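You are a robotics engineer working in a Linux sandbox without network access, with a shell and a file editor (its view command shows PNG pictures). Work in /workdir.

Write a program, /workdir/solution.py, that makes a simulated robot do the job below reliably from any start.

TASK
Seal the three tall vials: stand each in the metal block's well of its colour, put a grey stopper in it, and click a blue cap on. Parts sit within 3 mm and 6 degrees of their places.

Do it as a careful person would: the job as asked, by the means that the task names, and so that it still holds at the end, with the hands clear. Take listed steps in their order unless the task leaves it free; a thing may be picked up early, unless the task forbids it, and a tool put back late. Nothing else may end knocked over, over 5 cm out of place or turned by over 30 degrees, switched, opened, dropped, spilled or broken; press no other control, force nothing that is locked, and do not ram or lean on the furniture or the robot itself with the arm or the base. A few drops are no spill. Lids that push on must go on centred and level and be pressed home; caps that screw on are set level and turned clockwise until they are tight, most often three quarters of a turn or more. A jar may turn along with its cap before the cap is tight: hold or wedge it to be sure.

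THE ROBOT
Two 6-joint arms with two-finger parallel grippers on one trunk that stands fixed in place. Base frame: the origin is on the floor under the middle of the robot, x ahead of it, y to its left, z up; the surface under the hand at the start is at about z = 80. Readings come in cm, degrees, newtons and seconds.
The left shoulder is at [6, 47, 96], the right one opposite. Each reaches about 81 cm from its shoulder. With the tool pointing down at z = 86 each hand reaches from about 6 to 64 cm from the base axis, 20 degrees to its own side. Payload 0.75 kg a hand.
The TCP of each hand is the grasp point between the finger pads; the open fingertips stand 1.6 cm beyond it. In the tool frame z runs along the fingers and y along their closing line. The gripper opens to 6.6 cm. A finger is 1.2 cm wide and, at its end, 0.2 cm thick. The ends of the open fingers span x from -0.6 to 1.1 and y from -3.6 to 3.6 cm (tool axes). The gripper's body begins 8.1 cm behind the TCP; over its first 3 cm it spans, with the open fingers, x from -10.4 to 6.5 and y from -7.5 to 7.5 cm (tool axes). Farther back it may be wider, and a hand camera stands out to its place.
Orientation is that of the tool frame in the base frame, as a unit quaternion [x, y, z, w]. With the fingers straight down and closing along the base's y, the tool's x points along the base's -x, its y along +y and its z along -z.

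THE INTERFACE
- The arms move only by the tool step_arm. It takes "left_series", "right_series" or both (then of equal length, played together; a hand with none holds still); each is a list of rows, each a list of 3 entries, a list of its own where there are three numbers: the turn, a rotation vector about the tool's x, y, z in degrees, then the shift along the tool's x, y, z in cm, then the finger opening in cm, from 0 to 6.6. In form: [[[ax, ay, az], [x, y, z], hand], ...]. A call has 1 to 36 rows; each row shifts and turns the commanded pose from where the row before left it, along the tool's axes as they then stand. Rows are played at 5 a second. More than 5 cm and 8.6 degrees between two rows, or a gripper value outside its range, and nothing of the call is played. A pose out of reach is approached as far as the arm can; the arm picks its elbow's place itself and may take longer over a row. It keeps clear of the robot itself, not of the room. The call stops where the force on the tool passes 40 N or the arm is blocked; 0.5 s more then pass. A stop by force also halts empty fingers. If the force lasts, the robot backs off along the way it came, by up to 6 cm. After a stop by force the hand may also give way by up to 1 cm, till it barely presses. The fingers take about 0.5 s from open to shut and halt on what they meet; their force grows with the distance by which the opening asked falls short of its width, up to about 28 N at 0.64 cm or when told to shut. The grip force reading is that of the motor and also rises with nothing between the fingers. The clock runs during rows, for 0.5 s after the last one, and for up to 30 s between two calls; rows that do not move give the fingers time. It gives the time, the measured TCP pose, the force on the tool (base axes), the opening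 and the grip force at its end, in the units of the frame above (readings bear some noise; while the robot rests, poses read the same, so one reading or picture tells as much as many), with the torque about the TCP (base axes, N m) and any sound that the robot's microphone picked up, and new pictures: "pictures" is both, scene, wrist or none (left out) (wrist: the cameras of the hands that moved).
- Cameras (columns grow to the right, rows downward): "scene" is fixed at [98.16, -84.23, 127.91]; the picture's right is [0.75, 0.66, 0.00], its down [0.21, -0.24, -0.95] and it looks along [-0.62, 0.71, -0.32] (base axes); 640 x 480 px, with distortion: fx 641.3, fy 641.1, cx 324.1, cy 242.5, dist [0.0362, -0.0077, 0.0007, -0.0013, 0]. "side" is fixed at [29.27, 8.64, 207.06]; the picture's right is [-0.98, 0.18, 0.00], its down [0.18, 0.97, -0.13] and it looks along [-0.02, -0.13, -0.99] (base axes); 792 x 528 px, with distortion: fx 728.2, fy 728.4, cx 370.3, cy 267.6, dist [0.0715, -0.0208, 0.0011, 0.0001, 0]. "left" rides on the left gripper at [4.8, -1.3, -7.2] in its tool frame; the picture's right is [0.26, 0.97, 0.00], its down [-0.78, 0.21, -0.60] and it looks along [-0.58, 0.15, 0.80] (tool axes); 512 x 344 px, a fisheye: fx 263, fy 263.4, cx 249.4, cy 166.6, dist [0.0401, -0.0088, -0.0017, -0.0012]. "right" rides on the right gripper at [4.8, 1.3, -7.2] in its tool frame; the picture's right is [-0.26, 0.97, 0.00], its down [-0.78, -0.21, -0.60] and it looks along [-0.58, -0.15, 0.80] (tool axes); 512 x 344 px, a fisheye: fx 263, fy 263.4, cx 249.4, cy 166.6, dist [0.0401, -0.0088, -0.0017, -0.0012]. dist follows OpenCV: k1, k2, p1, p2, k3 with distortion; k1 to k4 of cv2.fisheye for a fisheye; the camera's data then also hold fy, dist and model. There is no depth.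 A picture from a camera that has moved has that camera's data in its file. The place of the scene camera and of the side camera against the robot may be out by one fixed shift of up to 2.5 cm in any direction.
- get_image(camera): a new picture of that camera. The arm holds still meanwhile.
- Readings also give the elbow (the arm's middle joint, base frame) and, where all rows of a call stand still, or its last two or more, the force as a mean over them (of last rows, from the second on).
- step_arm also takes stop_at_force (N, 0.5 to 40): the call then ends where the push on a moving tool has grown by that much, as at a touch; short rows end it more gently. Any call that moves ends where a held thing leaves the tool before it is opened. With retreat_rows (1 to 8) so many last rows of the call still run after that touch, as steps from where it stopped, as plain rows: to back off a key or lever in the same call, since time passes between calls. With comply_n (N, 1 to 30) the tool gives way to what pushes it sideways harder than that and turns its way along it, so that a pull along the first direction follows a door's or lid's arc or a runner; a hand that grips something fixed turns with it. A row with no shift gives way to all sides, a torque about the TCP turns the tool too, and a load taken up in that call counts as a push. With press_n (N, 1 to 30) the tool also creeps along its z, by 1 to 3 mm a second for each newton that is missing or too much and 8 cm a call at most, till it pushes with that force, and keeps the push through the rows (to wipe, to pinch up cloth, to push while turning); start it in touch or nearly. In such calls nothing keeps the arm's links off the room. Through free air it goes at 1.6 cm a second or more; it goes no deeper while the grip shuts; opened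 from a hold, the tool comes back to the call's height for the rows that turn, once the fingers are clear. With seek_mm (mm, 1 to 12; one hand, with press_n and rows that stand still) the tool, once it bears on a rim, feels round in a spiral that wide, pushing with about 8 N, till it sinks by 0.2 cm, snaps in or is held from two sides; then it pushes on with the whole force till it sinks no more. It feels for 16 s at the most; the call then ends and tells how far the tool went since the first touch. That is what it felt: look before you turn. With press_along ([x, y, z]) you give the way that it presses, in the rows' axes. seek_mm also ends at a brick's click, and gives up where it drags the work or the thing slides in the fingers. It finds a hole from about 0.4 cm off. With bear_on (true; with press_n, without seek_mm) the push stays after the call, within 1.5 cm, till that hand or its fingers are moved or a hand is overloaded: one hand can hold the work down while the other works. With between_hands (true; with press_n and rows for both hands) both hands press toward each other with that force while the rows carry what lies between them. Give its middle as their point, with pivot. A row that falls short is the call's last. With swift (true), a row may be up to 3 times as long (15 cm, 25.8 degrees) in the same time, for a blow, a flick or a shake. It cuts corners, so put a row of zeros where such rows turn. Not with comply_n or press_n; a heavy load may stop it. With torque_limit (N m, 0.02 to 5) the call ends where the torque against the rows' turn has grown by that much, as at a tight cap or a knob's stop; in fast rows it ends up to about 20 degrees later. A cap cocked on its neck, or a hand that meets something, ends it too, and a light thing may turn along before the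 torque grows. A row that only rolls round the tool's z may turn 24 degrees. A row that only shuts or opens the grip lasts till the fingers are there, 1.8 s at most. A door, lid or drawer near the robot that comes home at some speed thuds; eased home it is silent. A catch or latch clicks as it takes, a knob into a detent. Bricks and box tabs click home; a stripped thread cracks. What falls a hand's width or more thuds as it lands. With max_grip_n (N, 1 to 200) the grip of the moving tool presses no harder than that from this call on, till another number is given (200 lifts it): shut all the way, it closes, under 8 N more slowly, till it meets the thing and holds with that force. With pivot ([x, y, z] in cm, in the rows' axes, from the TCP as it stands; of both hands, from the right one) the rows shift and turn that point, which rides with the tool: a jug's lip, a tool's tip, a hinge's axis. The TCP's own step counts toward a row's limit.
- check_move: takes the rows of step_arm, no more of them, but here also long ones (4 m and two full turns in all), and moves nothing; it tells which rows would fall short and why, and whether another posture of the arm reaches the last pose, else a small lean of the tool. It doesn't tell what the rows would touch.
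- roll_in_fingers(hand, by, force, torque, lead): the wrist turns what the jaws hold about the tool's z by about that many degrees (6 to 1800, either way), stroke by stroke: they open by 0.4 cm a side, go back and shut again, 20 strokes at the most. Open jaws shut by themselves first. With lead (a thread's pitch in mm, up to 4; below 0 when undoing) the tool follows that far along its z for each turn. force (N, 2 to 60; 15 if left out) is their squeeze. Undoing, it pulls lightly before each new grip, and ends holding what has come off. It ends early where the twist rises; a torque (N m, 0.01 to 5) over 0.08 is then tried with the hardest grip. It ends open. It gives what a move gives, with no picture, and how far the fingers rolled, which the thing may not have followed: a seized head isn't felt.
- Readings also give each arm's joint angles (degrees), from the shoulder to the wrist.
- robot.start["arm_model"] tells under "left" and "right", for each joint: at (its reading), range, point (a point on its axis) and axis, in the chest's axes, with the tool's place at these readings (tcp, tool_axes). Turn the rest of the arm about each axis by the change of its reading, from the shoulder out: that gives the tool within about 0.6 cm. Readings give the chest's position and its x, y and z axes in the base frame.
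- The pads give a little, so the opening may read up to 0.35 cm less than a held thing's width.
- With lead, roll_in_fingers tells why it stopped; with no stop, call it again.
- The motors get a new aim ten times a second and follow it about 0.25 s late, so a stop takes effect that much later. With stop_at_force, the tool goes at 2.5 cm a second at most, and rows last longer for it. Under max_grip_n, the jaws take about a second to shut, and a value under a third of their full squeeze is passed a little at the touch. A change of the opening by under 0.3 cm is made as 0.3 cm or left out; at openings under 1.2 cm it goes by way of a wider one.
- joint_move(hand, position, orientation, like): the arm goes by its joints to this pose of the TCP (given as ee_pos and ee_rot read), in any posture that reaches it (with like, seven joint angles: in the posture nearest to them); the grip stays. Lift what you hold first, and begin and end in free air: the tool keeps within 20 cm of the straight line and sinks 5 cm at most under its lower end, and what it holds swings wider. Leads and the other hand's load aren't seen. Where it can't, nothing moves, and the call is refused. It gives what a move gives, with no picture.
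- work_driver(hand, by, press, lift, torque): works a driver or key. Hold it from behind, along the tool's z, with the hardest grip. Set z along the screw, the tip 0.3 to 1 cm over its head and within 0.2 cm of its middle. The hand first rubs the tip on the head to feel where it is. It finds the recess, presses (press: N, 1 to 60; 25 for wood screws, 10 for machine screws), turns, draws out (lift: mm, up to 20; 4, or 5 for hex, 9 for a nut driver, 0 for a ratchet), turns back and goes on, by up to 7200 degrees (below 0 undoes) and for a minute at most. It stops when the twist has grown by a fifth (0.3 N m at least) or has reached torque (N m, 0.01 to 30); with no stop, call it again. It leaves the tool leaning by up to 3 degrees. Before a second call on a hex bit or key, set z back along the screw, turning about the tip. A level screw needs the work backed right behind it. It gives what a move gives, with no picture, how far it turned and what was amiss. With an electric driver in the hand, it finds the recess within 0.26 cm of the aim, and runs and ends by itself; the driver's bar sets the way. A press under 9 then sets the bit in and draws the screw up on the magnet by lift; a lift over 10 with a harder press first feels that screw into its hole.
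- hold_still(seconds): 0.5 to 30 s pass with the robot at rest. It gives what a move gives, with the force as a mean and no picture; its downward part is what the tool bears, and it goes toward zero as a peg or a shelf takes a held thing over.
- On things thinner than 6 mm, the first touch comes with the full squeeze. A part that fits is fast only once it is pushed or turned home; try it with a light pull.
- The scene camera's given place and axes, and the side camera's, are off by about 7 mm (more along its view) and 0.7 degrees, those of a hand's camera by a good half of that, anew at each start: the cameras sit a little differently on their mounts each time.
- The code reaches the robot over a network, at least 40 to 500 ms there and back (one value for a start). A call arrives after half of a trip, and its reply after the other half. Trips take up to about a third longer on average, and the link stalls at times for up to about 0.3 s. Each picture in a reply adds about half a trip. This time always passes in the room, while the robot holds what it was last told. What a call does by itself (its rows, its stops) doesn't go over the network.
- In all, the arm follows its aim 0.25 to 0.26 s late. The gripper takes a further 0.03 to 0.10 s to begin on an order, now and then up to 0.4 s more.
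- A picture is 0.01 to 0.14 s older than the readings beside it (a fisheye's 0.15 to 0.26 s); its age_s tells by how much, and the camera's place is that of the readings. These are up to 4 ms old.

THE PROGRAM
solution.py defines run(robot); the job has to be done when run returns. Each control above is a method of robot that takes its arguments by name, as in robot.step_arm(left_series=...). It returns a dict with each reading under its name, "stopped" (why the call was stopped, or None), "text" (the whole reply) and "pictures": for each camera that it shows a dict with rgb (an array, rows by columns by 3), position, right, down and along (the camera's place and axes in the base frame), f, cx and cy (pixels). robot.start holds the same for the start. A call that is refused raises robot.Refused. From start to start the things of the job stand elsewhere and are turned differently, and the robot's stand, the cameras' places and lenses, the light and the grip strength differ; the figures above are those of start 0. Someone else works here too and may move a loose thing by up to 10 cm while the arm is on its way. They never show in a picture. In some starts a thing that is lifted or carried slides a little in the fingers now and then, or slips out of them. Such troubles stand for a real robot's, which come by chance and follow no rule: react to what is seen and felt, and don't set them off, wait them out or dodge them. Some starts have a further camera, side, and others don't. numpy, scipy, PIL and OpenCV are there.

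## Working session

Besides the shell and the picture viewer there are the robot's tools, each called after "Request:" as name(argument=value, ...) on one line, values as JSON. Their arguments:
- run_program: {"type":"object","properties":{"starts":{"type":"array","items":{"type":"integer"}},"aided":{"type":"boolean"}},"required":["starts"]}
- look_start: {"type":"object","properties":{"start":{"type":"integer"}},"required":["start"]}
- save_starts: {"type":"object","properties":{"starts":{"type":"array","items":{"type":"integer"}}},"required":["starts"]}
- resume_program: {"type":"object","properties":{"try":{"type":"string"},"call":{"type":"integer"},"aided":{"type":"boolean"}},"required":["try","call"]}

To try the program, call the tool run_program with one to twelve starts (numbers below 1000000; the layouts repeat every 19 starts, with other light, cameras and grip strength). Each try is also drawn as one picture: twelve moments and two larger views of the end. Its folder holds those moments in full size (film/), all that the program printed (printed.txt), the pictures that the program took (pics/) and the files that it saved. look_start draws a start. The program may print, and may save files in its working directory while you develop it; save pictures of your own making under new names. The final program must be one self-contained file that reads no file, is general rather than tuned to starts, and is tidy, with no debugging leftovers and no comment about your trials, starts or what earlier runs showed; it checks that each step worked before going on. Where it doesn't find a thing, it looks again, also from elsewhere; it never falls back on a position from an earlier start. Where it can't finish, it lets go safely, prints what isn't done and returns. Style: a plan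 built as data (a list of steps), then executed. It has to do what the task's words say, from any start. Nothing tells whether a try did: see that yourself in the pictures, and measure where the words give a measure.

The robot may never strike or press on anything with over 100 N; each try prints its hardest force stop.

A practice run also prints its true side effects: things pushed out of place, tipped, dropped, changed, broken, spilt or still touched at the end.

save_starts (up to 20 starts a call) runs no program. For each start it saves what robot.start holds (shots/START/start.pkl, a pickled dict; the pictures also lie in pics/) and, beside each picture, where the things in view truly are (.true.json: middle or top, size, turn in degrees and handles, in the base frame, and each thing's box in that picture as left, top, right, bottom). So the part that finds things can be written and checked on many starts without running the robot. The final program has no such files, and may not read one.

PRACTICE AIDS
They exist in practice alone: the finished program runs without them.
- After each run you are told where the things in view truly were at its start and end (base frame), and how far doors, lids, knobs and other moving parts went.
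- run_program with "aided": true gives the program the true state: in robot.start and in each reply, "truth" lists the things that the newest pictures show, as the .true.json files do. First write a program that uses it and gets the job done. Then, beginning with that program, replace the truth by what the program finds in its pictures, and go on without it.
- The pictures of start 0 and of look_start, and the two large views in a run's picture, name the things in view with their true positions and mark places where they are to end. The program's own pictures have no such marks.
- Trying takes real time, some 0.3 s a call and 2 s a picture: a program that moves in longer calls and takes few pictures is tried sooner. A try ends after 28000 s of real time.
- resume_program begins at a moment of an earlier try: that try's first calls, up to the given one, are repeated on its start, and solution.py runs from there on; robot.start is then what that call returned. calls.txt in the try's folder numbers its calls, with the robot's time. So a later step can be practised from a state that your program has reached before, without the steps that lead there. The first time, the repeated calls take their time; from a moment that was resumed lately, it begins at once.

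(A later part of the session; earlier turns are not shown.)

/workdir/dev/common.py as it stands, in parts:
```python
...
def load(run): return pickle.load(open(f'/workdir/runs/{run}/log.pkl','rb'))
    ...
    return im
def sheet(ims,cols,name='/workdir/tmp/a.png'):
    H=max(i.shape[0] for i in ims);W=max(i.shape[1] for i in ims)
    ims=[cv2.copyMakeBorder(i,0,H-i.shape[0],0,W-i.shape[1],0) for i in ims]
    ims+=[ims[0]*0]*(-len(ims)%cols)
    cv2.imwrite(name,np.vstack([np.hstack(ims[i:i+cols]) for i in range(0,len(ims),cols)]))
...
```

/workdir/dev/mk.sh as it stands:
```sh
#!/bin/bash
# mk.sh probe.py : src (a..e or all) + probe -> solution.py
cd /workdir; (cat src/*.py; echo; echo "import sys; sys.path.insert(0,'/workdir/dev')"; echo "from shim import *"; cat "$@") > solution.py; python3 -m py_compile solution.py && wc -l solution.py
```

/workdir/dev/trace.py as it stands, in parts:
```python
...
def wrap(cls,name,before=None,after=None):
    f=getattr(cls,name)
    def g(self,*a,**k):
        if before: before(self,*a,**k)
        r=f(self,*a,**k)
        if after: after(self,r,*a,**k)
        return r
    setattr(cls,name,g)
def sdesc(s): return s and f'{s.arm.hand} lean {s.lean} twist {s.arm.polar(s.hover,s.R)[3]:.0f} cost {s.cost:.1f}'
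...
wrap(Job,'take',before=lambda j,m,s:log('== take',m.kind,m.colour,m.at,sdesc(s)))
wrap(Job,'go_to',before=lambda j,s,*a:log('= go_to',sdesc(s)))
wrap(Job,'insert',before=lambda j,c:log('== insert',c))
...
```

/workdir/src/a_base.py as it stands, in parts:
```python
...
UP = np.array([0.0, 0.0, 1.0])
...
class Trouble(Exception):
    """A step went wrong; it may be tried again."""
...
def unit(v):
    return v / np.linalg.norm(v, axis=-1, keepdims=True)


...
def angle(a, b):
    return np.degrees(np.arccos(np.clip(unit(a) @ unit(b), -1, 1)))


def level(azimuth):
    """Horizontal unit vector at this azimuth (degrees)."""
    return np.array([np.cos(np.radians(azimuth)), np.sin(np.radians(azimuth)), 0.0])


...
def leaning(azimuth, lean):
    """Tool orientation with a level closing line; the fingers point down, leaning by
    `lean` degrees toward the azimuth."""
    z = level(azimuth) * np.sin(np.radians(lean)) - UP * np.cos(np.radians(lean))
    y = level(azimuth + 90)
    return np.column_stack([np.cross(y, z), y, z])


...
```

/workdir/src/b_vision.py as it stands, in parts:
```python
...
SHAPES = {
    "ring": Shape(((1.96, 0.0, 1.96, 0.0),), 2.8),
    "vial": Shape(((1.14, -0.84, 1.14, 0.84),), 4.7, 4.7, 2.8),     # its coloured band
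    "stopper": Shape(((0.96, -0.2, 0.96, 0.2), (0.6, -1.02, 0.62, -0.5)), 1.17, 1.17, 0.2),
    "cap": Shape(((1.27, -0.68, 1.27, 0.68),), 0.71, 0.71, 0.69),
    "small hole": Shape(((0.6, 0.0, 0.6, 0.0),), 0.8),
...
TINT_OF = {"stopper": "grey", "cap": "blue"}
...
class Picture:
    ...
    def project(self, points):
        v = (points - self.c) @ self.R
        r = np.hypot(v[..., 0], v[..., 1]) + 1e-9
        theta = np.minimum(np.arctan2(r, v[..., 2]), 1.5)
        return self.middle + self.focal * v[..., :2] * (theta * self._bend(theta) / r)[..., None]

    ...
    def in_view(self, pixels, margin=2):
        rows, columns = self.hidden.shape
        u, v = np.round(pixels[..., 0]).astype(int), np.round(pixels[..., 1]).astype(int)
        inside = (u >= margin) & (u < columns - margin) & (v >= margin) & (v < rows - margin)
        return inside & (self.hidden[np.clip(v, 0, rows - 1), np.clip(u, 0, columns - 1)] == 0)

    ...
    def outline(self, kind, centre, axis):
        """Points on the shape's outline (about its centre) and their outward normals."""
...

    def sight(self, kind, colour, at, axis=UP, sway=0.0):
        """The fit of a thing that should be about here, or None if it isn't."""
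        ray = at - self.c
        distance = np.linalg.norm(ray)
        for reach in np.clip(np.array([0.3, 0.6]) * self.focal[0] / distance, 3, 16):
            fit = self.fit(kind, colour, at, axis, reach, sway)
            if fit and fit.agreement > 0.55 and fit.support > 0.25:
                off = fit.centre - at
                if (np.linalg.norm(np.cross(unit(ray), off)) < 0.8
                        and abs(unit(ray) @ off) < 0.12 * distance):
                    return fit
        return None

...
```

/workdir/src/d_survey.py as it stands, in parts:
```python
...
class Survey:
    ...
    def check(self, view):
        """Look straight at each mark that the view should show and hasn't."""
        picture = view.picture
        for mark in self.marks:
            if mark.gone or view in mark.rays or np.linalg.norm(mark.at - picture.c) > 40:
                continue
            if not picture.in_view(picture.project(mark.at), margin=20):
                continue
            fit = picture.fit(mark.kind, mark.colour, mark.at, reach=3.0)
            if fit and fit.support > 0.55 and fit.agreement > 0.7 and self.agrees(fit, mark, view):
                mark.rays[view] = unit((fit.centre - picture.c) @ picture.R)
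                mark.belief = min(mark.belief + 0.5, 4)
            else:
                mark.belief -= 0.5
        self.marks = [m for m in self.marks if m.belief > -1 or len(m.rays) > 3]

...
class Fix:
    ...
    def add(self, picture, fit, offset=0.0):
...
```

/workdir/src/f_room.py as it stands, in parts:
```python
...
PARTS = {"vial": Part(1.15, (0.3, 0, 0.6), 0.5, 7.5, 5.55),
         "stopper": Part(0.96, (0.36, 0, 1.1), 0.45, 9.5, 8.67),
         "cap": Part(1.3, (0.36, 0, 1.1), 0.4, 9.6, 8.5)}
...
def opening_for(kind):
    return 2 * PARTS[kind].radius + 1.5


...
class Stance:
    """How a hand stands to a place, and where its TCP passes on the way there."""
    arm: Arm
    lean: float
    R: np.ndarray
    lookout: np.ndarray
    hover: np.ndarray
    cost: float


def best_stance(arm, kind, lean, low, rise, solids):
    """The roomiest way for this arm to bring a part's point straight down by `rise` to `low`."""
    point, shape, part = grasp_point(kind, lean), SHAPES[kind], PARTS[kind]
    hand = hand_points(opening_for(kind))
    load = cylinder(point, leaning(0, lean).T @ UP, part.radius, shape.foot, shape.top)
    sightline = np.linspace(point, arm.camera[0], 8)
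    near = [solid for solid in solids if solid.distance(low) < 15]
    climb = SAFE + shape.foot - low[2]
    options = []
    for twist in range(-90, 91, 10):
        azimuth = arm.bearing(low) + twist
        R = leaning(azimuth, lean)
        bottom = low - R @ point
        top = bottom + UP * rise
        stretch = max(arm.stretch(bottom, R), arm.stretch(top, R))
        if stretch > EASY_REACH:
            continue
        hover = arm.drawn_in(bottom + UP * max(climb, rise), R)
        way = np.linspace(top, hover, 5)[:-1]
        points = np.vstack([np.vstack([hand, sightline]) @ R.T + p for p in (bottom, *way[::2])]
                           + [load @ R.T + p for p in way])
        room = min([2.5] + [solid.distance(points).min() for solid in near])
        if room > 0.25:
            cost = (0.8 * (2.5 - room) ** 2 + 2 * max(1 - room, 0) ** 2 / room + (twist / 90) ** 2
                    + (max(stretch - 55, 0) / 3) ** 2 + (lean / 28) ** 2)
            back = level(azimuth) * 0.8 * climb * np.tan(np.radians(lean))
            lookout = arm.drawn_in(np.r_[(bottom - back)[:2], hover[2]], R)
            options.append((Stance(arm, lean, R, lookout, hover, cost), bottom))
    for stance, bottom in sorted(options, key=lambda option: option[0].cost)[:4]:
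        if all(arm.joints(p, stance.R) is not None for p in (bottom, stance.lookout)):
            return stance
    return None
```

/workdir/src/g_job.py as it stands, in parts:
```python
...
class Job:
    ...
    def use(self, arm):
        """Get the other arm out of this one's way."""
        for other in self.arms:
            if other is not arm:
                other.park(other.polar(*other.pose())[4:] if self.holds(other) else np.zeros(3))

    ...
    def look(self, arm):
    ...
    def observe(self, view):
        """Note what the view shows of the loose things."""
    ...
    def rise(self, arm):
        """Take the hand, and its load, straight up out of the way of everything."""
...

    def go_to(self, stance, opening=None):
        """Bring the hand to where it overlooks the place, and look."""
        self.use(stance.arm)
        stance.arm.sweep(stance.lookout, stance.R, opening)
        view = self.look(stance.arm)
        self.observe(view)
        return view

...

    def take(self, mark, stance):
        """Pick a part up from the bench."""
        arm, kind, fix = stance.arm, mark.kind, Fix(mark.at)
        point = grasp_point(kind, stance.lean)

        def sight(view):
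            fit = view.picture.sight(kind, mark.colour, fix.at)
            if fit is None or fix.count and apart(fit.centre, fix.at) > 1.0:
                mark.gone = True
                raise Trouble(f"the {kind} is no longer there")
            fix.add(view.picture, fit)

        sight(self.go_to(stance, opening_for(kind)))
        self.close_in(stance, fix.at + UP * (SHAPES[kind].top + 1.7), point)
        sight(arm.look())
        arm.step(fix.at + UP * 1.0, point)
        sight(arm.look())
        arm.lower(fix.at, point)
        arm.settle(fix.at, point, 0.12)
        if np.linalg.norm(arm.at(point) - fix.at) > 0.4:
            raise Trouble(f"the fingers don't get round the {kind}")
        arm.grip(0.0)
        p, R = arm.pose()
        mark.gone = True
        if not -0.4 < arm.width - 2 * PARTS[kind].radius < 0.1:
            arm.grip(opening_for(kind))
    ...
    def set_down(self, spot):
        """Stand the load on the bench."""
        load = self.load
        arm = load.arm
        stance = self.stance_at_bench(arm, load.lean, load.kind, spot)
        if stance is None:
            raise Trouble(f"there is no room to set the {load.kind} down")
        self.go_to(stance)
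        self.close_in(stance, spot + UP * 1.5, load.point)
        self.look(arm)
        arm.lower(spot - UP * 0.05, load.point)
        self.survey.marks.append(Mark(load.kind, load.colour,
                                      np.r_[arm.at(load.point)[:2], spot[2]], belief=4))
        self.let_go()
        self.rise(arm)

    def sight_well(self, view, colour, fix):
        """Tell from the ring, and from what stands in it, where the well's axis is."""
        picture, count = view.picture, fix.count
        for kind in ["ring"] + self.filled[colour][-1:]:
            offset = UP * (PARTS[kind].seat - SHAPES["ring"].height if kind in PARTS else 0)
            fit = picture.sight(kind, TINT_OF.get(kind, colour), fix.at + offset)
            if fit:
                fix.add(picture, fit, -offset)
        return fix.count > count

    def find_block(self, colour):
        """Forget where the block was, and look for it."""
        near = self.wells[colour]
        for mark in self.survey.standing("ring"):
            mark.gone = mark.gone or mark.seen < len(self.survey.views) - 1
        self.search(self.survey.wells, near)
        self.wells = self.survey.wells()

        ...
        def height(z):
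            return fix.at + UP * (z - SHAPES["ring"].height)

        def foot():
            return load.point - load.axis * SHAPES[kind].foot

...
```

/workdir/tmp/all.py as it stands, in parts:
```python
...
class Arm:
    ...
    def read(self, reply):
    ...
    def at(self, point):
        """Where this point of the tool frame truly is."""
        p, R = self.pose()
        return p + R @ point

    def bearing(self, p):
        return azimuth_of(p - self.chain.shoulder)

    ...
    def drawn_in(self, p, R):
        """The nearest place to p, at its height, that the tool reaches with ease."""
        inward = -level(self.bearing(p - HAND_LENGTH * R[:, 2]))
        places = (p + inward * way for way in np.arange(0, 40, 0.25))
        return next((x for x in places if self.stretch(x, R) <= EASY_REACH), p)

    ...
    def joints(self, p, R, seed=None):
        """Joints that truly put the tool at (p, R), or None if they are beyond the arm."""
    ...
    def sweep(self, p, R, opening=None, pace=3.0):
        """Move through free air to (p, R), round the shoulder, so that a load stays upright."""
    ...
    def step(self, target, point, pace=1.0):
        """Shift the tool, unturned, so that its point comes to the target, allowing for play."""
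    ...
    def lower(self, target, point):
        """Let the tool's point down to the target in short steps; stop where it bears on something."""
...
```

View /workdir/runs/014_start0/film.png

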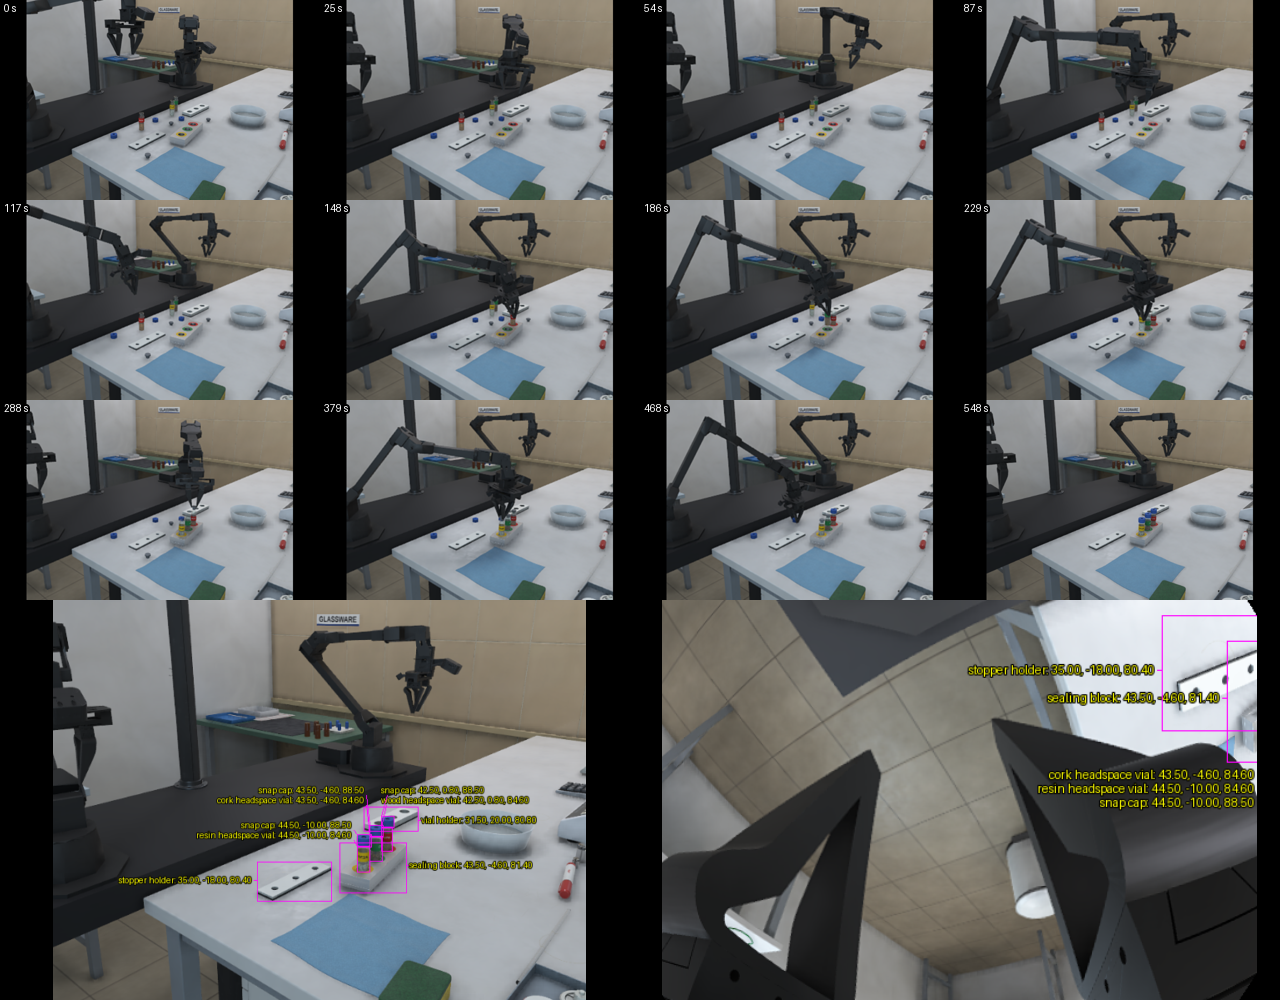

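Request:
run_program(starts=[16,4,6,14,10,3], aided=true)

```text
start 16: the program ran to its end; ended at 152 s after 81 calls; force stops 0; side effects: sv vial2 is still touched; picture: runs/015_start16/film.png
truly, at the start (base frame, cm): sealing block middle [58.1, 4.8, 81.4], turned -92.0 degrees; wood headspace vial middle [40.5, 18.4, 83.7], turned -178.0 degrees; rubber stopper middle [43.7, -9.9, 80.7], turned 109.0 degrees; cork headspace vial middle [39.0, 32.0, 83.7], turned -93.0 degrees; rubber stopper middle [43.3, 10.7, 80.7], turned -15.0 degrees; resin headspace vial middle [41.4, -1.5, 83.7], turned 173.0 degrees; rubber stopper middle [57.3, -10.8, 80.7], turned 131.0 degrees; snap cap middle [56.0, -18.8, 80.7], turned -146.0 degrees; snap cap middle [38.8, 7.0, 80.7], turned -11.0 degrees; snap cap middle [38.7, -12.7, 80.7], turned 119.0 degrees; vial holder middle [46.5, 25.0, 80.8], turned -90.0 degrees; stopper holder middle [50.0, -13.0, 80.4], turned -90.0 degrees
truly, at the end (base frame, cm): sealing block middle [58.1, 4.8, 81.4], turned -92.0 degrees; wood headspace vial middle [40.5, 18.4, 83.7], turned -178.0 degrees; rubber stopper middle [43.7, -9.9, 80.7], turned 109.0 degrees; cork headspace vial middle [39.0, 32.0, 83.7], turned -93.0 degrees; rubber stopper middle [43.3, 10.7, 80.7], turned -15.0 degrees; resin headspace vial middle [52.5, -5.3, 95.1], turned 163.0 degrees; rubber stopper middle [57.3, -10.8, 80.7], turned 131.0 degrees; snap cap middle [56.0, -18.8, 80.7], turned -146.0 degrees; snap cap middle [38.8, 7.0, 80.7], turned -11.0 degrees; snap cap middle [38.7, -12.7, 80.7], turned 119.0 degrees; stopper holder middle [50.0, -13.0, 80.4], turned -90.0 degrees; bench cloth middle [70.8, -20.2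, 80.1], its own corners [[60.5, -10.2, 80.1], [60.6, -29.9, 80.1], [80.4, -29.9, 80.1], [80.3, -10.1, 80.1]], 100% lying open; vial holder middle [46.5, 25.0, 80.8], turned -90.0 degrees; sponge middle [84.8, -28.3, 81.6]; bowl of water middle [70.0, 30.0, 82.5], turned -90.0 degrees; stirring rod middle [92.5, -3.0, 80.3], turned -88.0 degrees
the block has been moved
the block has been moved
the block has been moved
the block has been moved
the block has been moved
not done: vial yellow

start 4: the program ran to its end; ended at 237 s after 107 calls; force stops 0; side effects: sv vial2 is still touched; picture: runs/015_start4/film.png
truly, at the start (base frame, cm): sealing block middle [51.7, -8.8, 81.4], turned 4.0 degrees; wood headspace vial middle [39.0, 3.5, 83.7], turned -18.0 degrees; rubber stopper middle [36.4, -24.4, 80.7], turned 165.0 degrees; cork headspace vial middle [49.5, 21.3, 83.7], turned 131.0 degrees; rubber stopper middle [38.3, -12.1, 80.7], turned -17.0 degrees; resin headspace vial middle [50.8, 8.0, 83.7], turned -157.0 degrees; rubber stopper middle [38.6, -16.2, 80.7], turned 137.0 degrees; snap cap middle [38.4, -2.0, 80.7], turned -48.0 degrees; snap cap middle [46.6, 0.2, 80.7], turned -169.0 degrees; snap cap middle [33.1, -1.7, 80.7], turned 70.0 degrees; vial holder middle [41.5, 15.0, 80.8], turned -90.0 degrees; stopper holder middle [45.0, -23.0, 80.4], turned -90.0 degrees; bowl of water middle [65.0, 20.0, 82.5], turned -90.0 degrees; bench cloth middle [65.8, -30.2, 80.1], its own corners [[55.5, -20.2, 80.1], [55.6, -39.9, 80.1], [75.4, -39.9, 80.1], [75.3, -20.2, 80.1]], 100% lying open
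truly, at the end (base frame, cm): sealing block middle [51.7, -8.8, 81.4], turned 4.0 degrees; wood headspace vial middle [39.0, 3.5, 83.7], turned -18.0 degrees; rubber stopper middle [36.4, -24.4, 80.7], turned 165.0 degrees; cork headspace vial middle [49.5, 21.3, 83.7], turned 131.0 degrees; rubber stopper middle [38.3, -12.1, 80.7], turned -17.0 degrees; resin headspace vial middle [33.4, -53.4, 101.6], turned 119.0 degrees; rubber stopper middle [38.6, -16.2, 80.7], turned 137.0 degrees; snap cap middle [38.4, -2.0, 80.7], turned -48.0 degrees; snap cap middle [46.6, 0.2, 80.7], turned -169.0 degrees; snap cap middle [33.1, -1.7, 80.7], turned 70.0 degrees; vial holder middle [41.5, 15.0, 80.8], turned -90.0 degrees; stopper holder middle [45.0, -23.0, 80.4], turned -90.0 degrees; bowl of water middle [65.0, 20.0, 82.5], turned -90.0 degrees; bench cloth middle [65.8, -30.2, 80.1], its own corners [[55.5, -20.2, 80.1], [55.6, -39.9, 80.1], [75.4, -39.9, 80.1], [75.3, -20.2, 80.1]], 100% lying open
truly, parts that move: balance power key slides from 0 (shut) to 2 (open) mm: -0 at the start, -0 to -0 on the way, -0 at the end; tare key slides from 0 (shut) to 2 (open) mm: -0 at the start, -0 to -0 on the way, -0 at the end
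the block has been moved
the block has been moved
the block has been moved
the block has been moved
the block has been moved
not done: vial yellow

start 6: the program ran to its end; ended at 215 s after 118 calls; force stops 0; side effects: none; picture: runs/015_start6/film.png
truly, at the start (base frame, cm): sealing block middle [40.5, 18.3, 81.4], turned -84.0 degrees; wood headspace vial middle [22.4, 27.7, 83.7], turned -64.0 degrees; rubber stopper middle [28.2, 21.2, 80.7], turned -170.0 degrees; cork headspace vial middle [38.6, 39.3, 83.7], turned 7.0 degrees; rubber stopper middle [28.6, -5.0, 80.7], turned 132.0 degrees; resin headspace vial middle [38.3, 31.5, 83.7], turned -31.0 degrees; rubber stopper middle [28.5, 4.1, 80.7], turned 105.0 degrees; snap cap middle [41.5, 5.6, 80.7], turned -40.0 degrees; snap cap middle [42.5, -6.5, 80.7], turned 5.0 degrees; snap cap middle [25.0, 8.8, 80.7], turned 70.0 degrees; stopper holder middle [35.0, -3.0, 80.4], turned -90.0 degrees; bench cloth middle [55.8, -10.2, 80.1], its own corners [[45.5, -0.2, 80.1], [45.6, -19.9, 80.1], [65.4, -19.9, 80.1], [65.3, -0.1, 80.1]], 100% lying open; vial holder middle [31.5, 35.0, 80.8], turned -90.0 degrees; bowl of water middle [55.0, 40.0, 82.5], turned -90.0 degrees; sponge middle [69.8, -18.3, 81.6]
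truly, at the end (base frame, cm): sealing block middle [40.5, 18.3, 81.4], turned -84.0 degrees; wood headspace vial middle [22.4, 27.7, 83.7], turned -64.0 degrees; rubber stopper middle [28.2, 21.2, 80.7], turned -170.0 degrees; cork headspace vial middle [38.6, 39.3, 83.7], turned 7.0 degrees; rubber stopper middle [28.6, -5.0, 80.7], turned 132.0 degrees; resin headspace vial middle [41.2, 12.8, 84.6], turned -51.0 degrees; rubber stopper middle [28.5, 4.1, 80.7], turned 105.0 degrees; snap cap middle [41.5, 5.6, 80.7], turned -40.0 degrees; snap cap middle [42.5, -6.5, 80.7], turned 5.0 degrees; snap cap middle [25.0, 8.8, 80.7], turned 70.0 degrees; vial holder middle [31.5, 35.0, 80.8], turned -90.0 degrees; bowl of water middle [55.0, 40.0, 82.5], turned -90.0 degrees; 100 g check weight middle [72.5, 42.5, 81.9], turned -90.0 degrees; 20 g check weight middle [72.5, 38.5, 81.1], turned -90.0 degrees; marker pen middle [73.5, 30.0, 80.9], turned -78.0 degrees
truly, parts that move: balance power key slides from 0 (shut) to 2 (open) mm: -0 at the start, -0 to -0 on the way, -0 at the end; tare key slides from 0 (shut) to 2 (open) mm: -0 at the start, -0 to -0 on the way, -0 at the end
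the vial is no longer there
the vial is no longer there
the vial is no longer there
the vial is no longer there
the vial is no longer there
not done: vial green

start 14: the program ran to its end; ended at 599 s after 399 calls; force stops 0; side effects: none; picture: runs/015_start14/film.png
truly, at the start (base frame, cm): sealing block middle [48.9, -0.9, 81.4], turned -102.0 degrees; wood headspace vial middle [48.1, 19.1, 83.7], turned -32.0 degrees; rubber stopper middle [29.5, 1.9, 80.7], turned -127.0 degrees; cork headspace vial middle [34.1, 4.3, 83.7], turned 124.0 degrees; rubber stopper middle [25.6, -16.4, 80.7], turned -50.0 degrees; resin headspace vial middle [47.6, 29.8, 83.7], turned -133.0 degrees; rubber stopper middle [30.8, -11.0, 80.7], turned 43.0 degrees; snap cap middle [26.8, 8.0, 80.7], turned -102.0 degrees; snap cap middle [36.3, -5.4, 80.7], turned 175.0 degrees; snap cap middle [47.5, -23.9, 80.7], turned -15.0 degrees; stopper holder middle [40.0, -18.0, 80.4], turned -90.0 degrees; vial holder middle [36.5, 20.0, 80.8], turned -90.0 degrees; bench cloth middle [60.8, -25.2, 80.1], its own corners [[50.5, -15.2, 80.1], [50.6, -34.9, 80.1], [70.4, -34.9, 80.1], [70.3, -15.2, 80.1]], 100% lying open; bowl of water middle [60.0, 25.0, 82.5], turned -90.0 degrees; sponge middle [74.7, -33.3, 81.6]
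truly, at the end (base frame, cm): sealing block middle [48.9, -0.9, 81.4], turned -102.0 degrees; wood headspace vial middle [50.1, 4.5, 84.6], turned -52.0 degrees; rubber stopper middle [50.1, 4.5, 88.2], turned -119.0 degrees; cork headspace vial middle [48.9, -0.8, 84.6], turned 110.0 degrees; rubber stopper middle [47.8, -6.2, 88.2], turned -46.0 degrees; resin headspace vial middle [47.8, -6.2, 84.6], turned -127.0 degrees; rubber stopper middle [48.9, -0.8, 88.2], turned 44.0 degrees; snap cap middle [48.9, -0.8, 88.5], turned -114.0 degrees; snap cap middle [50.1, 4.5, 88.5], turned -180.0 degrees; snap cap middle [47.8, -6.2, 88.5], turned -1.0 degrees; vial holder middle [36.5, 20.0, 80.8], turned -90.0 degrees; stopper holder middle [40.0, -18.0, 80.4], turned -90.0 degrees
truly, parts that move: balance power key slides from 0 (shut) to 2 (open) mm: -0 at the start, -0 to -0 on the way, -0 at the end; tare key slides from 0 (shut) to 2 (open) mm: -0 at the start, -0 to -0 on the way, -0 at the end; right glass door slides from 0 (shut) to 150 (open) mm: 0 at the start, 0 to 0 on the way, 0 at the end

start 10: the program ran to its end; ended at 220 s after 112 calls; force stops 0; side effects: none; picture: runs/015_start10/film.png
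truly, at the start (base frame, cm): sealing block middle [40.7, 12.9, 81.4], turned -15.0 degrees; wood headspace vial middle [35.2, 31.0, 83.7], turned 11.0 degrees; rubber stopper middle [53.0, 20.6, 80.7], turned -98.0 degrees; cork headspace vial middle [48.7, 33.3, 83.7], turned -98.0 degrees; rubber stopper middle [52.9, -6.2, 80.7], turned 132.0 degrees; resin headspace vial middle [48.0, 40.2, 83.7], turned 99.0 degrees; rubber stopper middle [37.7, -1.6, 80.7], turned -89.0 degrees; snap cap middle [35.8, -7.0, 80.7], turned 127.0 degrees; snap cap middle [53.7, 13.0, 80.7], turned -76.0 degrees; snap cap middle [50.7, 3.3, 80.7], turned 110.0 degrees; stopper holder middle [45.0, -8.0, 80.4], turned -90.0 degrees; vial holder middle [41.5, 30.0, 80.8], turned -90.0 degrees; bench cloth middle [65.8, -15.2, 80.1], its own corners [[55.5, -5.2, 80.1], [55.6, -24.9, 80.1], [75.4, -24.9, 80.1], [75.3, -5.2, 80.1]], 100% lying open; bowl of water middle [65.0, 35.0, 82.5], turned -90.0 degrees
truly, at the end (base frame, cm): sealing block middle [40.7, 12.9, 81.4], turned -15.0 degrees; wood headspace vial middle [35.2, 31.0, 83.7], turned 11.0 degrees; rubber stopper middle [53.0, 20.6, 80.7], turned -98.0 degrees; cork headspace vial middle [48.7, 33.3, 83.7], turned -98.0 degrees; rubber stopper middle [52.9, -6.2, 80.7], turned 132.0 degrees; resin headspace vial middle [46.1, 11.4, 84.6], turned 47.0 degrees; rubber stopper middle [37.7, -1.6, 80.7], turned -89.0 degrees; snap cap middle [35.8, -7.0, 80.7], turned 127.0 degrees; snap cap middle [53.7, 13.0, 80.7], turned -76.0 degrees; snap cap middle [50.7, 3.3, 80.7], turned 110.0 degrees; vial holder middle [41.5, 30.0, 80.8], turned -90.0 degrees; bowl of water middle [65.0, 35.0, 82.5], turned -90.0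 degrees; tare key middle [79.2, 51.0, 86.8], slid to -0.0 (shut 0.0, open 0.2); 100 g check weight middle [82.5, 37.5, 81.9], turned -90.0 degrees; 20 g check weight middle [82.5, 33.5, 81.1], turned -90.0 degrees; marker pen middle [83.5, 25.0, 80.9], turned -78.0 degrees
truly, parts that move: balance power key slides from 0 (shut) to 2 (open) mm: -0 at the start, -0 to -0 on the way, -0 at the end; tare key slides from 0 (shut) to 2 (open) mm: -0 at the start, -0 to -0 on the way, -0 at the end
the vial is no longer there
the vial is no longer there
the vial is no longer there
the vial is no longer there
the vial is no longer there
not done: vial green

start 3: the program ran to its end; ended at 727 s after 402 calls; force stops 0; side effects: none; picture: runs/015_start3/film.png
truly, at the start (base frame, cm): sealing block middle [54.0, -8.3, 81.4], turned -102.0 degrees; wood headspace vial middle [32.3, -9.9, 83.7], turned 107.0 degrees; rubber stopper middle [51.8, -26.5, 80.7], turned -29.0 degrees; cork headspace vial middle [34.5, -2.7, 83.7], turned 127.0 degrees; rubber stopper middle [32.3, -30.9, 80.7], turned 86.0 degrees; resin headspace vial middle [51.5, 14.1, 83.7], turned 149.0 degrees; rubber stopper middle [50.2, -31.0, 80.7], turned -92.0 degrees; snap cap middle [42.9, -8.2, 80.7], turned 102.0 degrees; snap cap middle [43.1, -1.0, 80.7], turned -1.0 degrees; snap cap middle [37.7, -17.0, 80.7], turned -132.0 degrees; vial holder middle [41.5, 15.0, 80.8], turned -90.0 degrees; stopper holder middle [45.0, -23.0, 80.4], turned -90.0 degrees; bench cloth middle [65.8, -30.2, 80.1], its own corners [[55.5, -20.2, 80.1], [55.6, -39.9, 80.1], [75.4, -39.9, 80.1], [75.3, -20.2, 80.1]], 100% lying open
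truly, at the end (base frame, cm): sealing block middle [54.0, -8.3, 81.4], turned -102.0 degrees; wood headspace vial middle [55.2, -2.8, 84.6], turned 94.0 degrees; rubber stopper middle [54.0, -8.2, 88.2], turned 6.0 degrees; cork headspace vial middle [54.0, -8.2, 84.6], turned 109.0 degrees; rubber stopper middle [52.8, -13.6, 88.2], turned 100.0 degrees; resin headspace vial middle [52.8, -13.6, 84.6], turned 105.0 degrees; rubber stopper middle [55.2, -2.8, 88.2], turned -52.0 degrees; snap cap middle [55.2, -2.8, 88.5], turned 107.0 degrees; snap cap middle [54.0, -8.2, 88.5], turned 7.0 degrees; snap cap middle [52.8, -13.6, 88.5], turned -130.0 degrees; stopper holder middle [45.0, -23.0, 80.4], turned -90.0 degrees
truly, parts that move: balance power key slides from 0 (shut) to 2 (open) mm: -0 at the start, -0 to -0 on the way, -0 at the end; tare key slides from 0 (shut) to 2 (open) mm: -0 at the start, -0 to -0 on the way, -0 at the end
```

```bash
cd /workdir; for s in 16 4 6 10; do echo "--- $s"; grep -B6 -m1 TROUBLE runs/015_start$s/log.txt | cut -c1-170; done; grep TROUBLE runs/015_start{14,3}/log.txt; grep -l aided runs/*/calls.txt | head -3; head -3 runs/004_start6/calls.txt | cut -c1-200; tail -5 runs/004_start6/printed.txt | cut -c1-200
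```

```text
--- 16
#71 step r 7  [40.8, -0.34, 97.39] F [0.4, 1.5, -5.1] w 2.16 25.5 t 140.0   
== insert yellow
= go_to right lean 40 twist 0 cost 3.8
#72 step r 5  [51.88, -4.74, 97.13] F [-8.8, -9.2, -1.4] w 2.16 26.3 t 141.7   
#73 step r 2 P [51.91, -4.72, 97.15] F [-8.3, -8.6, -1.6] w 2.16 25.6 t 142.7   
  load vial [0.91 0.   1.08] seen [ 0.8  -0.01  0.76] at [52.21 -5.61 95.85] axis [ 0. -0.  1.] w 2.16 at-true (array([-0.19, -0.21, -0.1 ]), 1)
!!! TROUBLE the block has been moved
--- 4
  load vial [ 0.57 -0.    0.85] seen [0.77 0.09 0.45] at [ 49.75 -13.27  95.56] axis [0.02 0.02 1.  ] w 2.11 at-true (array([-0.55, -0.07,  0.11]), 1)
#71 step r 14  [32.68, -53.44, 104.34] F [5.2, 0.5, 2.3] w 2.11 33.2 t 140.1   
#72 step l 16  [42.42, 10.62, 95.51] F [-5.4, 4.7, 0.5] w 6.6 0.0 t 143.9   
#73 step l 2 P [42.48, 10.55, 95.48] F [-6.2, 5.5, -0.1] w 6.6 0.1 t 144.9   
#74 step l 6  [40.74, 2.57, 97.67] F [-7.3, 9.1, -1.4] w 6.6 0.0 t 147.2   
#75 step l 2 P [40.66, 2.54, 97.75] F [-7.4, 8.6, -2.0] w 6.6 0.0 t 148.2   
!!! TROUBLE the block has been moved
--- 6
#90 step l 2  [41.24, 12.51, 93.11] F [0.6, -0.9, -4.5] w 3.83 0.0 t 160.3   
=== bring vial green
== take vial green [38.32 39.21 84.7 ] left lean 0 twist 0 cost 0.0
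= go_to left lean 0 twist 0 cost 0.0
#91 step l 11  [38.89, 38.88, 97.18] F [6.4, -2.2, 0.0] w 3.83 0.2 t 163.5   
#92 step l 2 P [38.75, 38.92, 97.15] F [7.5, -1.8, -0.1] w 3.83 0.1 t 164.5   
!!! TROUBLE the vial is no longer there
--- 10
#86 step l 4  [46.24, 11.05, 92.52] F [-2.7, 2.2, -5.0] w 3.85 0.0 t 155.5   
=== bring vial green
== take vial green [48.9  33.44 84.7 ] left lean 0 twist 0 cost 0.0
= go_to left lean 0 twist 0 cost 0.0
#87 step l 9  [49.11, 33.16, 96.63] F [12.1, -4.2, 0.9] w 3.85 0.1 t 158.4   
#88 step l 2 P [49.08, 33.18, 96.6] F [11.6, -4.7, 1.1] w 3.85 0.0 t 159.4   
!!! TROUBLE the vial is no longer there
1 3.2 s step_arm
2 7.8 s step_arm
3 13.4 s step_arm
```

```bash
cd /workdir && cat > dev/show.py <<'E'
import sys,cv2,glob,pickle,numpy as np
# show.py cols scale [x0,y0,x1,y1] run:start n1 n2 ... run:start n ...
cols=int(sys.argv[1]); k=float(sys.argv[2]); ims=[]; box=None
for a in sys.argv[3:]:
    if ',' in a: box=list(map(int,a.split(','))); continue
    if ':' in a: r,s=a.split(':'); L=pickle.load(open(f'/workdir/runs/{int(r):03d}_start{s}/log.pkl','rb')); continue
    for p in L[int(a)][2]['pictures'].values():
        im=np.ascontiguousarray(p['rgb'][:,:,::-1])
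        if box: im=im[box[1]:box[3],box[0]:box[2]]
        im=cv2.resize(im,None,fx=k,fy=k,interpolation=cv2.INTER_CUBIC); cv2.putText(im,f'{s}#{a}',(3,14),0,.5,(0,0,255),1); ims.append(im)
H=max(i.shape[0] for i in ims);W=max(i.shape[1] for i in ims)
ims=[cv2.copyMakeBorder(i,0,H-i.shape[0],0,W-i.shape[1],0) for i in ims]; ims+=[ims[0]*0]*(-len(ims)%cols)
cv2.imwrite('/workdir/tmp/a.png',np.vstack([np.hstack(ims[i:i+cols]) for i in range(0,len(ims),cols)]))
E
grep -m3 ' P ' <(sed -n '/== insert/,$p' runs/015_start4/log.txt) | cut -c1-80; python3 dev/show.py 2 1.3 15:16 73 15:4 70 15:6 92 15:10 88
```

```text
#70 step r 2 P [49.87, -12.98, 97.19] F [9.3, 5.9, -1.6] w 2.11 33.1 t 136.4   
#73 step l 2 P [42.48, 10.55, 95.48] F [-6.2, 5.5, -0.1] w 6.6 0.1 t 144.9   
#75 step l 2 P [40.66, 2.54, 97.75] F [-7.4, 8.6, -2.0] w 6.6 0.0 t 148.2   
```

View /workdir/tmp/a.png

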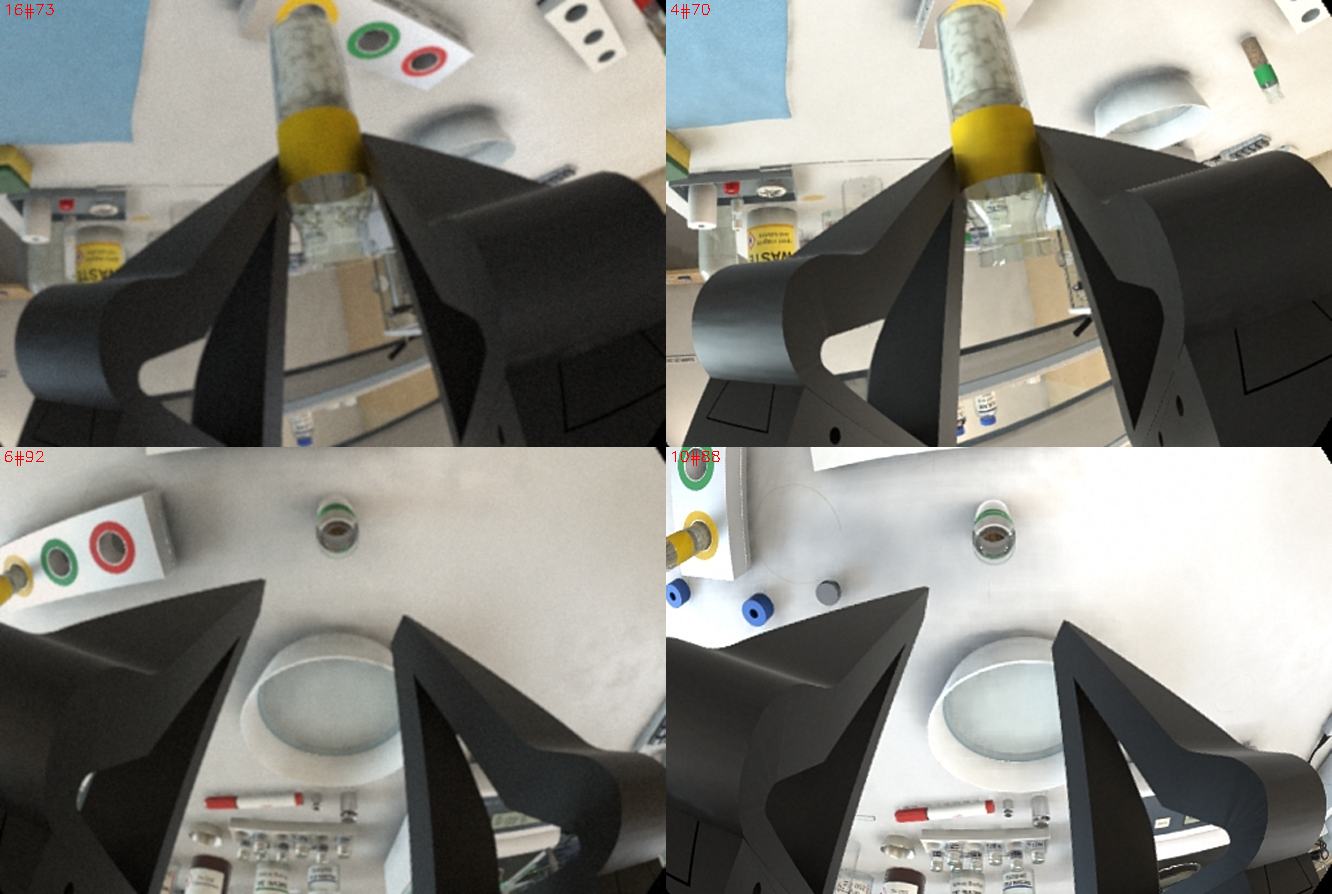

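```bash
cd /workdir && python3 - <<'E'
import pickle,glob
for r in sorted(glob.glob('runs/*_start6')):
    try: L=pickle.load(open(r+'/log.pkl','rb'))
    except Exception as e: print(r,'no log'); continue
    out=[]
    for n,x in enumerate(L):
        rep=x[2] if isinstance(x,tuple) else x
        for t in (rep.get('truth') or []):
            if t['name']=='sealing block' and (not out or out[-1][1]!=t['centre']): out.append((n,t['centre'],rep['clock']))
    print(r,len(L),'aided' if 'truth' in (L[0][2] if isinstance(L[0],tuple) else L[0]) else 'unaided',out[:6])
E
python3 - <<'E'
p='/workdir/src/f_room.py'; s=open(p).read()
s=s.replace('''    lookout: np.ndarray
    hover: np.ndarray
    cost: float
''','''    hover: np.ndarray
    cost: float

    def lookouts(self, at, steepest=0.0, aside=0.0):
        """Places at the hover's height from which the camera sees `at` well."""
        camera, sideways = self.R @ self.arm.camera[0], self.R[:, 1] * -self.arm.side
        ahead, drop = np.cross(self.R[:, 1], UP), self.hover[2] + camera[2] - at[2]
        for more, shift in ((0, aside), (7, aside + 2.0), (3, -aside - 3.0)):
            slant = np.radians(max(self.lean + 13, steepest) + more)
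            place = at - ahead * (drop * np.tan(slant) + camera @ ahead) - sideways * shift
            place = self.arm.drawn_in(np.r_[place[:2], self.hover[2]], self.R)
            if self.arm.joints(place, self.R) is not None:
                yield place
''')
s=s.replace('''        azimuth = arm.bearing(low) + twist
        R = leaning(azimuth, lean)
''','''        R = leaning(arm.bearing(low) + twist, lean)
''')
s=s.replace('''            back = level(azimuth) * 0.8 * climb * np.tan(np.radians(lean))
            lookout = arm.drawn_in(np.r_[(bottom - back)[:2], hover[2]], R)
            options.append((Stance(arm, lean, R, lookout, hover, cost), bottom))
''','''            options.append((Stance(arm, lean, R, hover, cost), bottom))
''')
s=s.replace("(bottom, stance.lookout)","(bottom, stance.hover)")
s=s.replace('"""How a hand stands to a place, and where its TCP passes on the way there."""','"""How a hand stands to a place, and where its TCP waits above it."""')
open(p,'w').write(s)

p='/workdir/src/b_vision.py'; s=open(p).read()
s=s.replace('''    def sight(self''','''    def shows(self, kind, at):
        """The share of a standing thing's outline that is in view."""
        ray = unit(at - self.c)
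        if ray @ self.R[:, 2] < 0.3 or kind == "vial" and angle(ray, -UP) < 22:
            return 0.0
        return self.in_view(self.project(at + self.outline(kind, at, UP)[0])).mean()

    def sight(self''')
open(p,'w').write(s)

p='/workdir/src/d_survey.py'; s=open(p).read()
s=s.replace("if not picture.in_view(picture.project(mark.at), margin=20):","if picture.shows(mark.kind, mark.at) < 0.85:")
open(p,'w').write(s)

p='/workdir/src/g_job.py'; s=open(p).read()
a=s.index("    def go_to("); b=s.index("    def take(")
s=s[:a]+'''    def overlook(self, stance, lookouts, sight, opening=None):
        """Look at a place from one lookout after another, till `sight` finds what it expects."""
        self.use(stance.arm)
        for lookout in lookouts:
            stance.arm.sweep(lookout, stance.R, opening)
            view = self.look(stance.arm)
            self.observe(view)
            if sight(view):
                return True
        return False

    @staticmethod
    def close_in(stance, target, point):
        stance.arm.sweep(stance.hover, stance.R)
        stance.arm.step(target, point, pace=1.5)

'''+s[b:]
a=s.index("        def sight(view):\n            fit = view.picture.sight(kind, mark"); b=s.index("        arm.lower(fix.at, point)")
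s=s[:a]+'''        def sight(view):
            fit = view.picture.sight(kind, mark.colour, fix.at)
            if fit:
                fix.add(view.picture, fit)
            return fit is not None

        lookouts = stance.lookouts(mark.at, 33 if kind == "vial" else 0)
        there = self.overlook(stance, lookouts, sight, opening_for(kind))
        if there:
            self.close_in(stance, fix.at + UP * (SHAPES[kind].top + 1.7), point)
            view = arm.look()
            there = sight(view) or view.picture.shows(kind, fix.at) < 0.5
        if there:
            arm.step(fix.at + UP * 1.0, point)
            there = sight(arm.look())
        if not there:
            mark.gone = True
            raise Trouble(f"the {kind} is no longer there")
'''+s[b:]
s=s.replace('''        self.go_to(stance)
        self.close_in(stance, spot''','''        self.overlook(stance, stance.lookouts(spot, aside=4.0), bool)
        self.close_in(stance, spot''')
s=s.replace('''        """Tell from the ring, and from what stands in it, where the well's axis is."""
        picture, count = view.picture, fix.count
        for kind in ["ring"] + self.filled[colour][-1:]:
            offset = UP * (PARTS[kind].seat - SHAPES["ring"].height if kind in PARTS else 0)
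            fit = picture.sight(kind, TINT_OF.get(kind, colour), fix.at + offset)
            if fit:
                fix.add(picture, fit, -offset)
        return fix.count > count
''','''        """Tell from the ring, and from what stands in it, where the well's axis is.  False if
        the view belies the fix or, for a new fix, fails to bear it out."""
        picture, count, shown = view.picture, fix.count, 0.0
        for kind in ["ring"] + self.filled[colour][:2]:
            offset = UP * (PARTS[kind].seat - SHAPES["ring"].height if kind in PARTS else 0)
            shown = max(shown, picture.shows(kind, fix.at + offset))
            fit = picture.sight(kind, TINT_OF.get(kind, colour), fix.at + offset)
            if fit:
                fix.add(picture, fit, -offset)
        return fix.count > count or count > 0 and shown < 0.5
''')
s=s.replace('''        def sight(view):
            if not self.sight_well(view, colour, fix):
                self.rise(arm)
                self.find_block(colour)
                raise Trouble("the block has been moved")

        sight(self.go_to(stance))
        self.close_in(stance, height(part.entry + 1.3), load.point)
        sight(self.look(arm))
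        drop = SHAPES[kind].foot
        arm.step(height(part.entry + 0.6 - drop), foot())
        sight(self.look(arm))
''','''        def sight(view):
            return self.sight_well(view, colour, fix)

        drop = SHAPES[kind].foot
        there = self.overlook(stance, stance.lookouts(fix.at, 25, 4.0), sight)
        if there:
            self.close_in(stance, height(part.entry + 1.3), load.point)
            there = sight(self.look(arm))
        if there:
            arm.step(height(part.entry + 0.6 - drop), foot())
            there = sight(self.look(arm))
        if not there:
            self.rise(arm)
            self.find_block(colour)
            raise Trouble("the block has been moved")
''')
open(p,'w').write(s)
p='/workdir/dev/trace.py'; s=open(p).read()
s=s.replace("wrap(Job,'go_to',before=lambda j,s,*a:log('= go_to',sdesc(s)))","wrap(Job,'overlook',before=lambda j,s,*a:log('= overlook',sdesc(s)))")
open(p,'w').write(s)
E
dev/mk.sh dev/trace.py; for s in 14 3; do grep -v '^#' runs/015_start$s/log.txt | grep -A12 'press from' | grep -E 'press|cmd' | cut -c1-100 | tr '\n' ';' | sed 's/  press from/\n/g; s/  cmd//g'; done
```

```text
runs/003_start6 93 unaided []
runs/004_start6 223 unaided []
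runs/005_start6 42 unaided []
runs/010_start6 139 aided [(0, [40.5, 18.3, 81.4], 0.0)]
runs/015_start6 119 aided [(0, [40.5, 18.3, 81.4], 0.0)]
1462 solution.py

 [49.11 -1.3  88.56]; [49.11 -1.24 88.7 ] 11.7; [49.   -1.23 88.62] 12.7; [49.   -1.22 88.64] 8.7;  pressed [48.96 -1.28 88.48] snap;
 [50.37  4.02 88.53]; [50.37  4.11 88.57] 12.4; [50.38  4.11 88.54] 14.3; [50.28  4.16 88.5 ] 7.0;  pressed [50.31  4.12 88.45] snap;
 [47.92 -6.71 88.58]; [47.9  -6.75 88.58] 8.0; [47.93 -6.71 88.58] 11.6; [47.92 -6.66 88.44] 14.8; [47.9  -6.65 88.47] 6.5;  pressed [47.84 -6.71 88.47] snap;
 [56.09 -3.16 88.55]; [55.98 -3.14 88.71] 7.6; [55.96 -3.1  88.7 ] 12.5; [56.   -3.13 88.61] 14.9; [55.98 -3.15 88.62] 3.7;  pressed [55.99 -3.14 88.43] snap;
 [54.91 -8.47 88.57]; [54.9  -8.45 88.58] 10.7; [54.89 -8.46 88.57] 14.8; [54.8  -8.44 88.49] 17.0; [54.79 -8.45 88.49] 5.1;  pressed [54.79 -8.46 88.46] snap;
 [ 53.7  -13.84  88.6 ]; [ 53.69 -13.78  88.73] 9.7; [ 53.75 -13.71  88.73] 14.8; [ 53.7  -13.76  88.63] 15.2; [ 53.7  -13.75  88.63] 8.2;  pressed [ 53.58 -13.87  88.48] snap;
```

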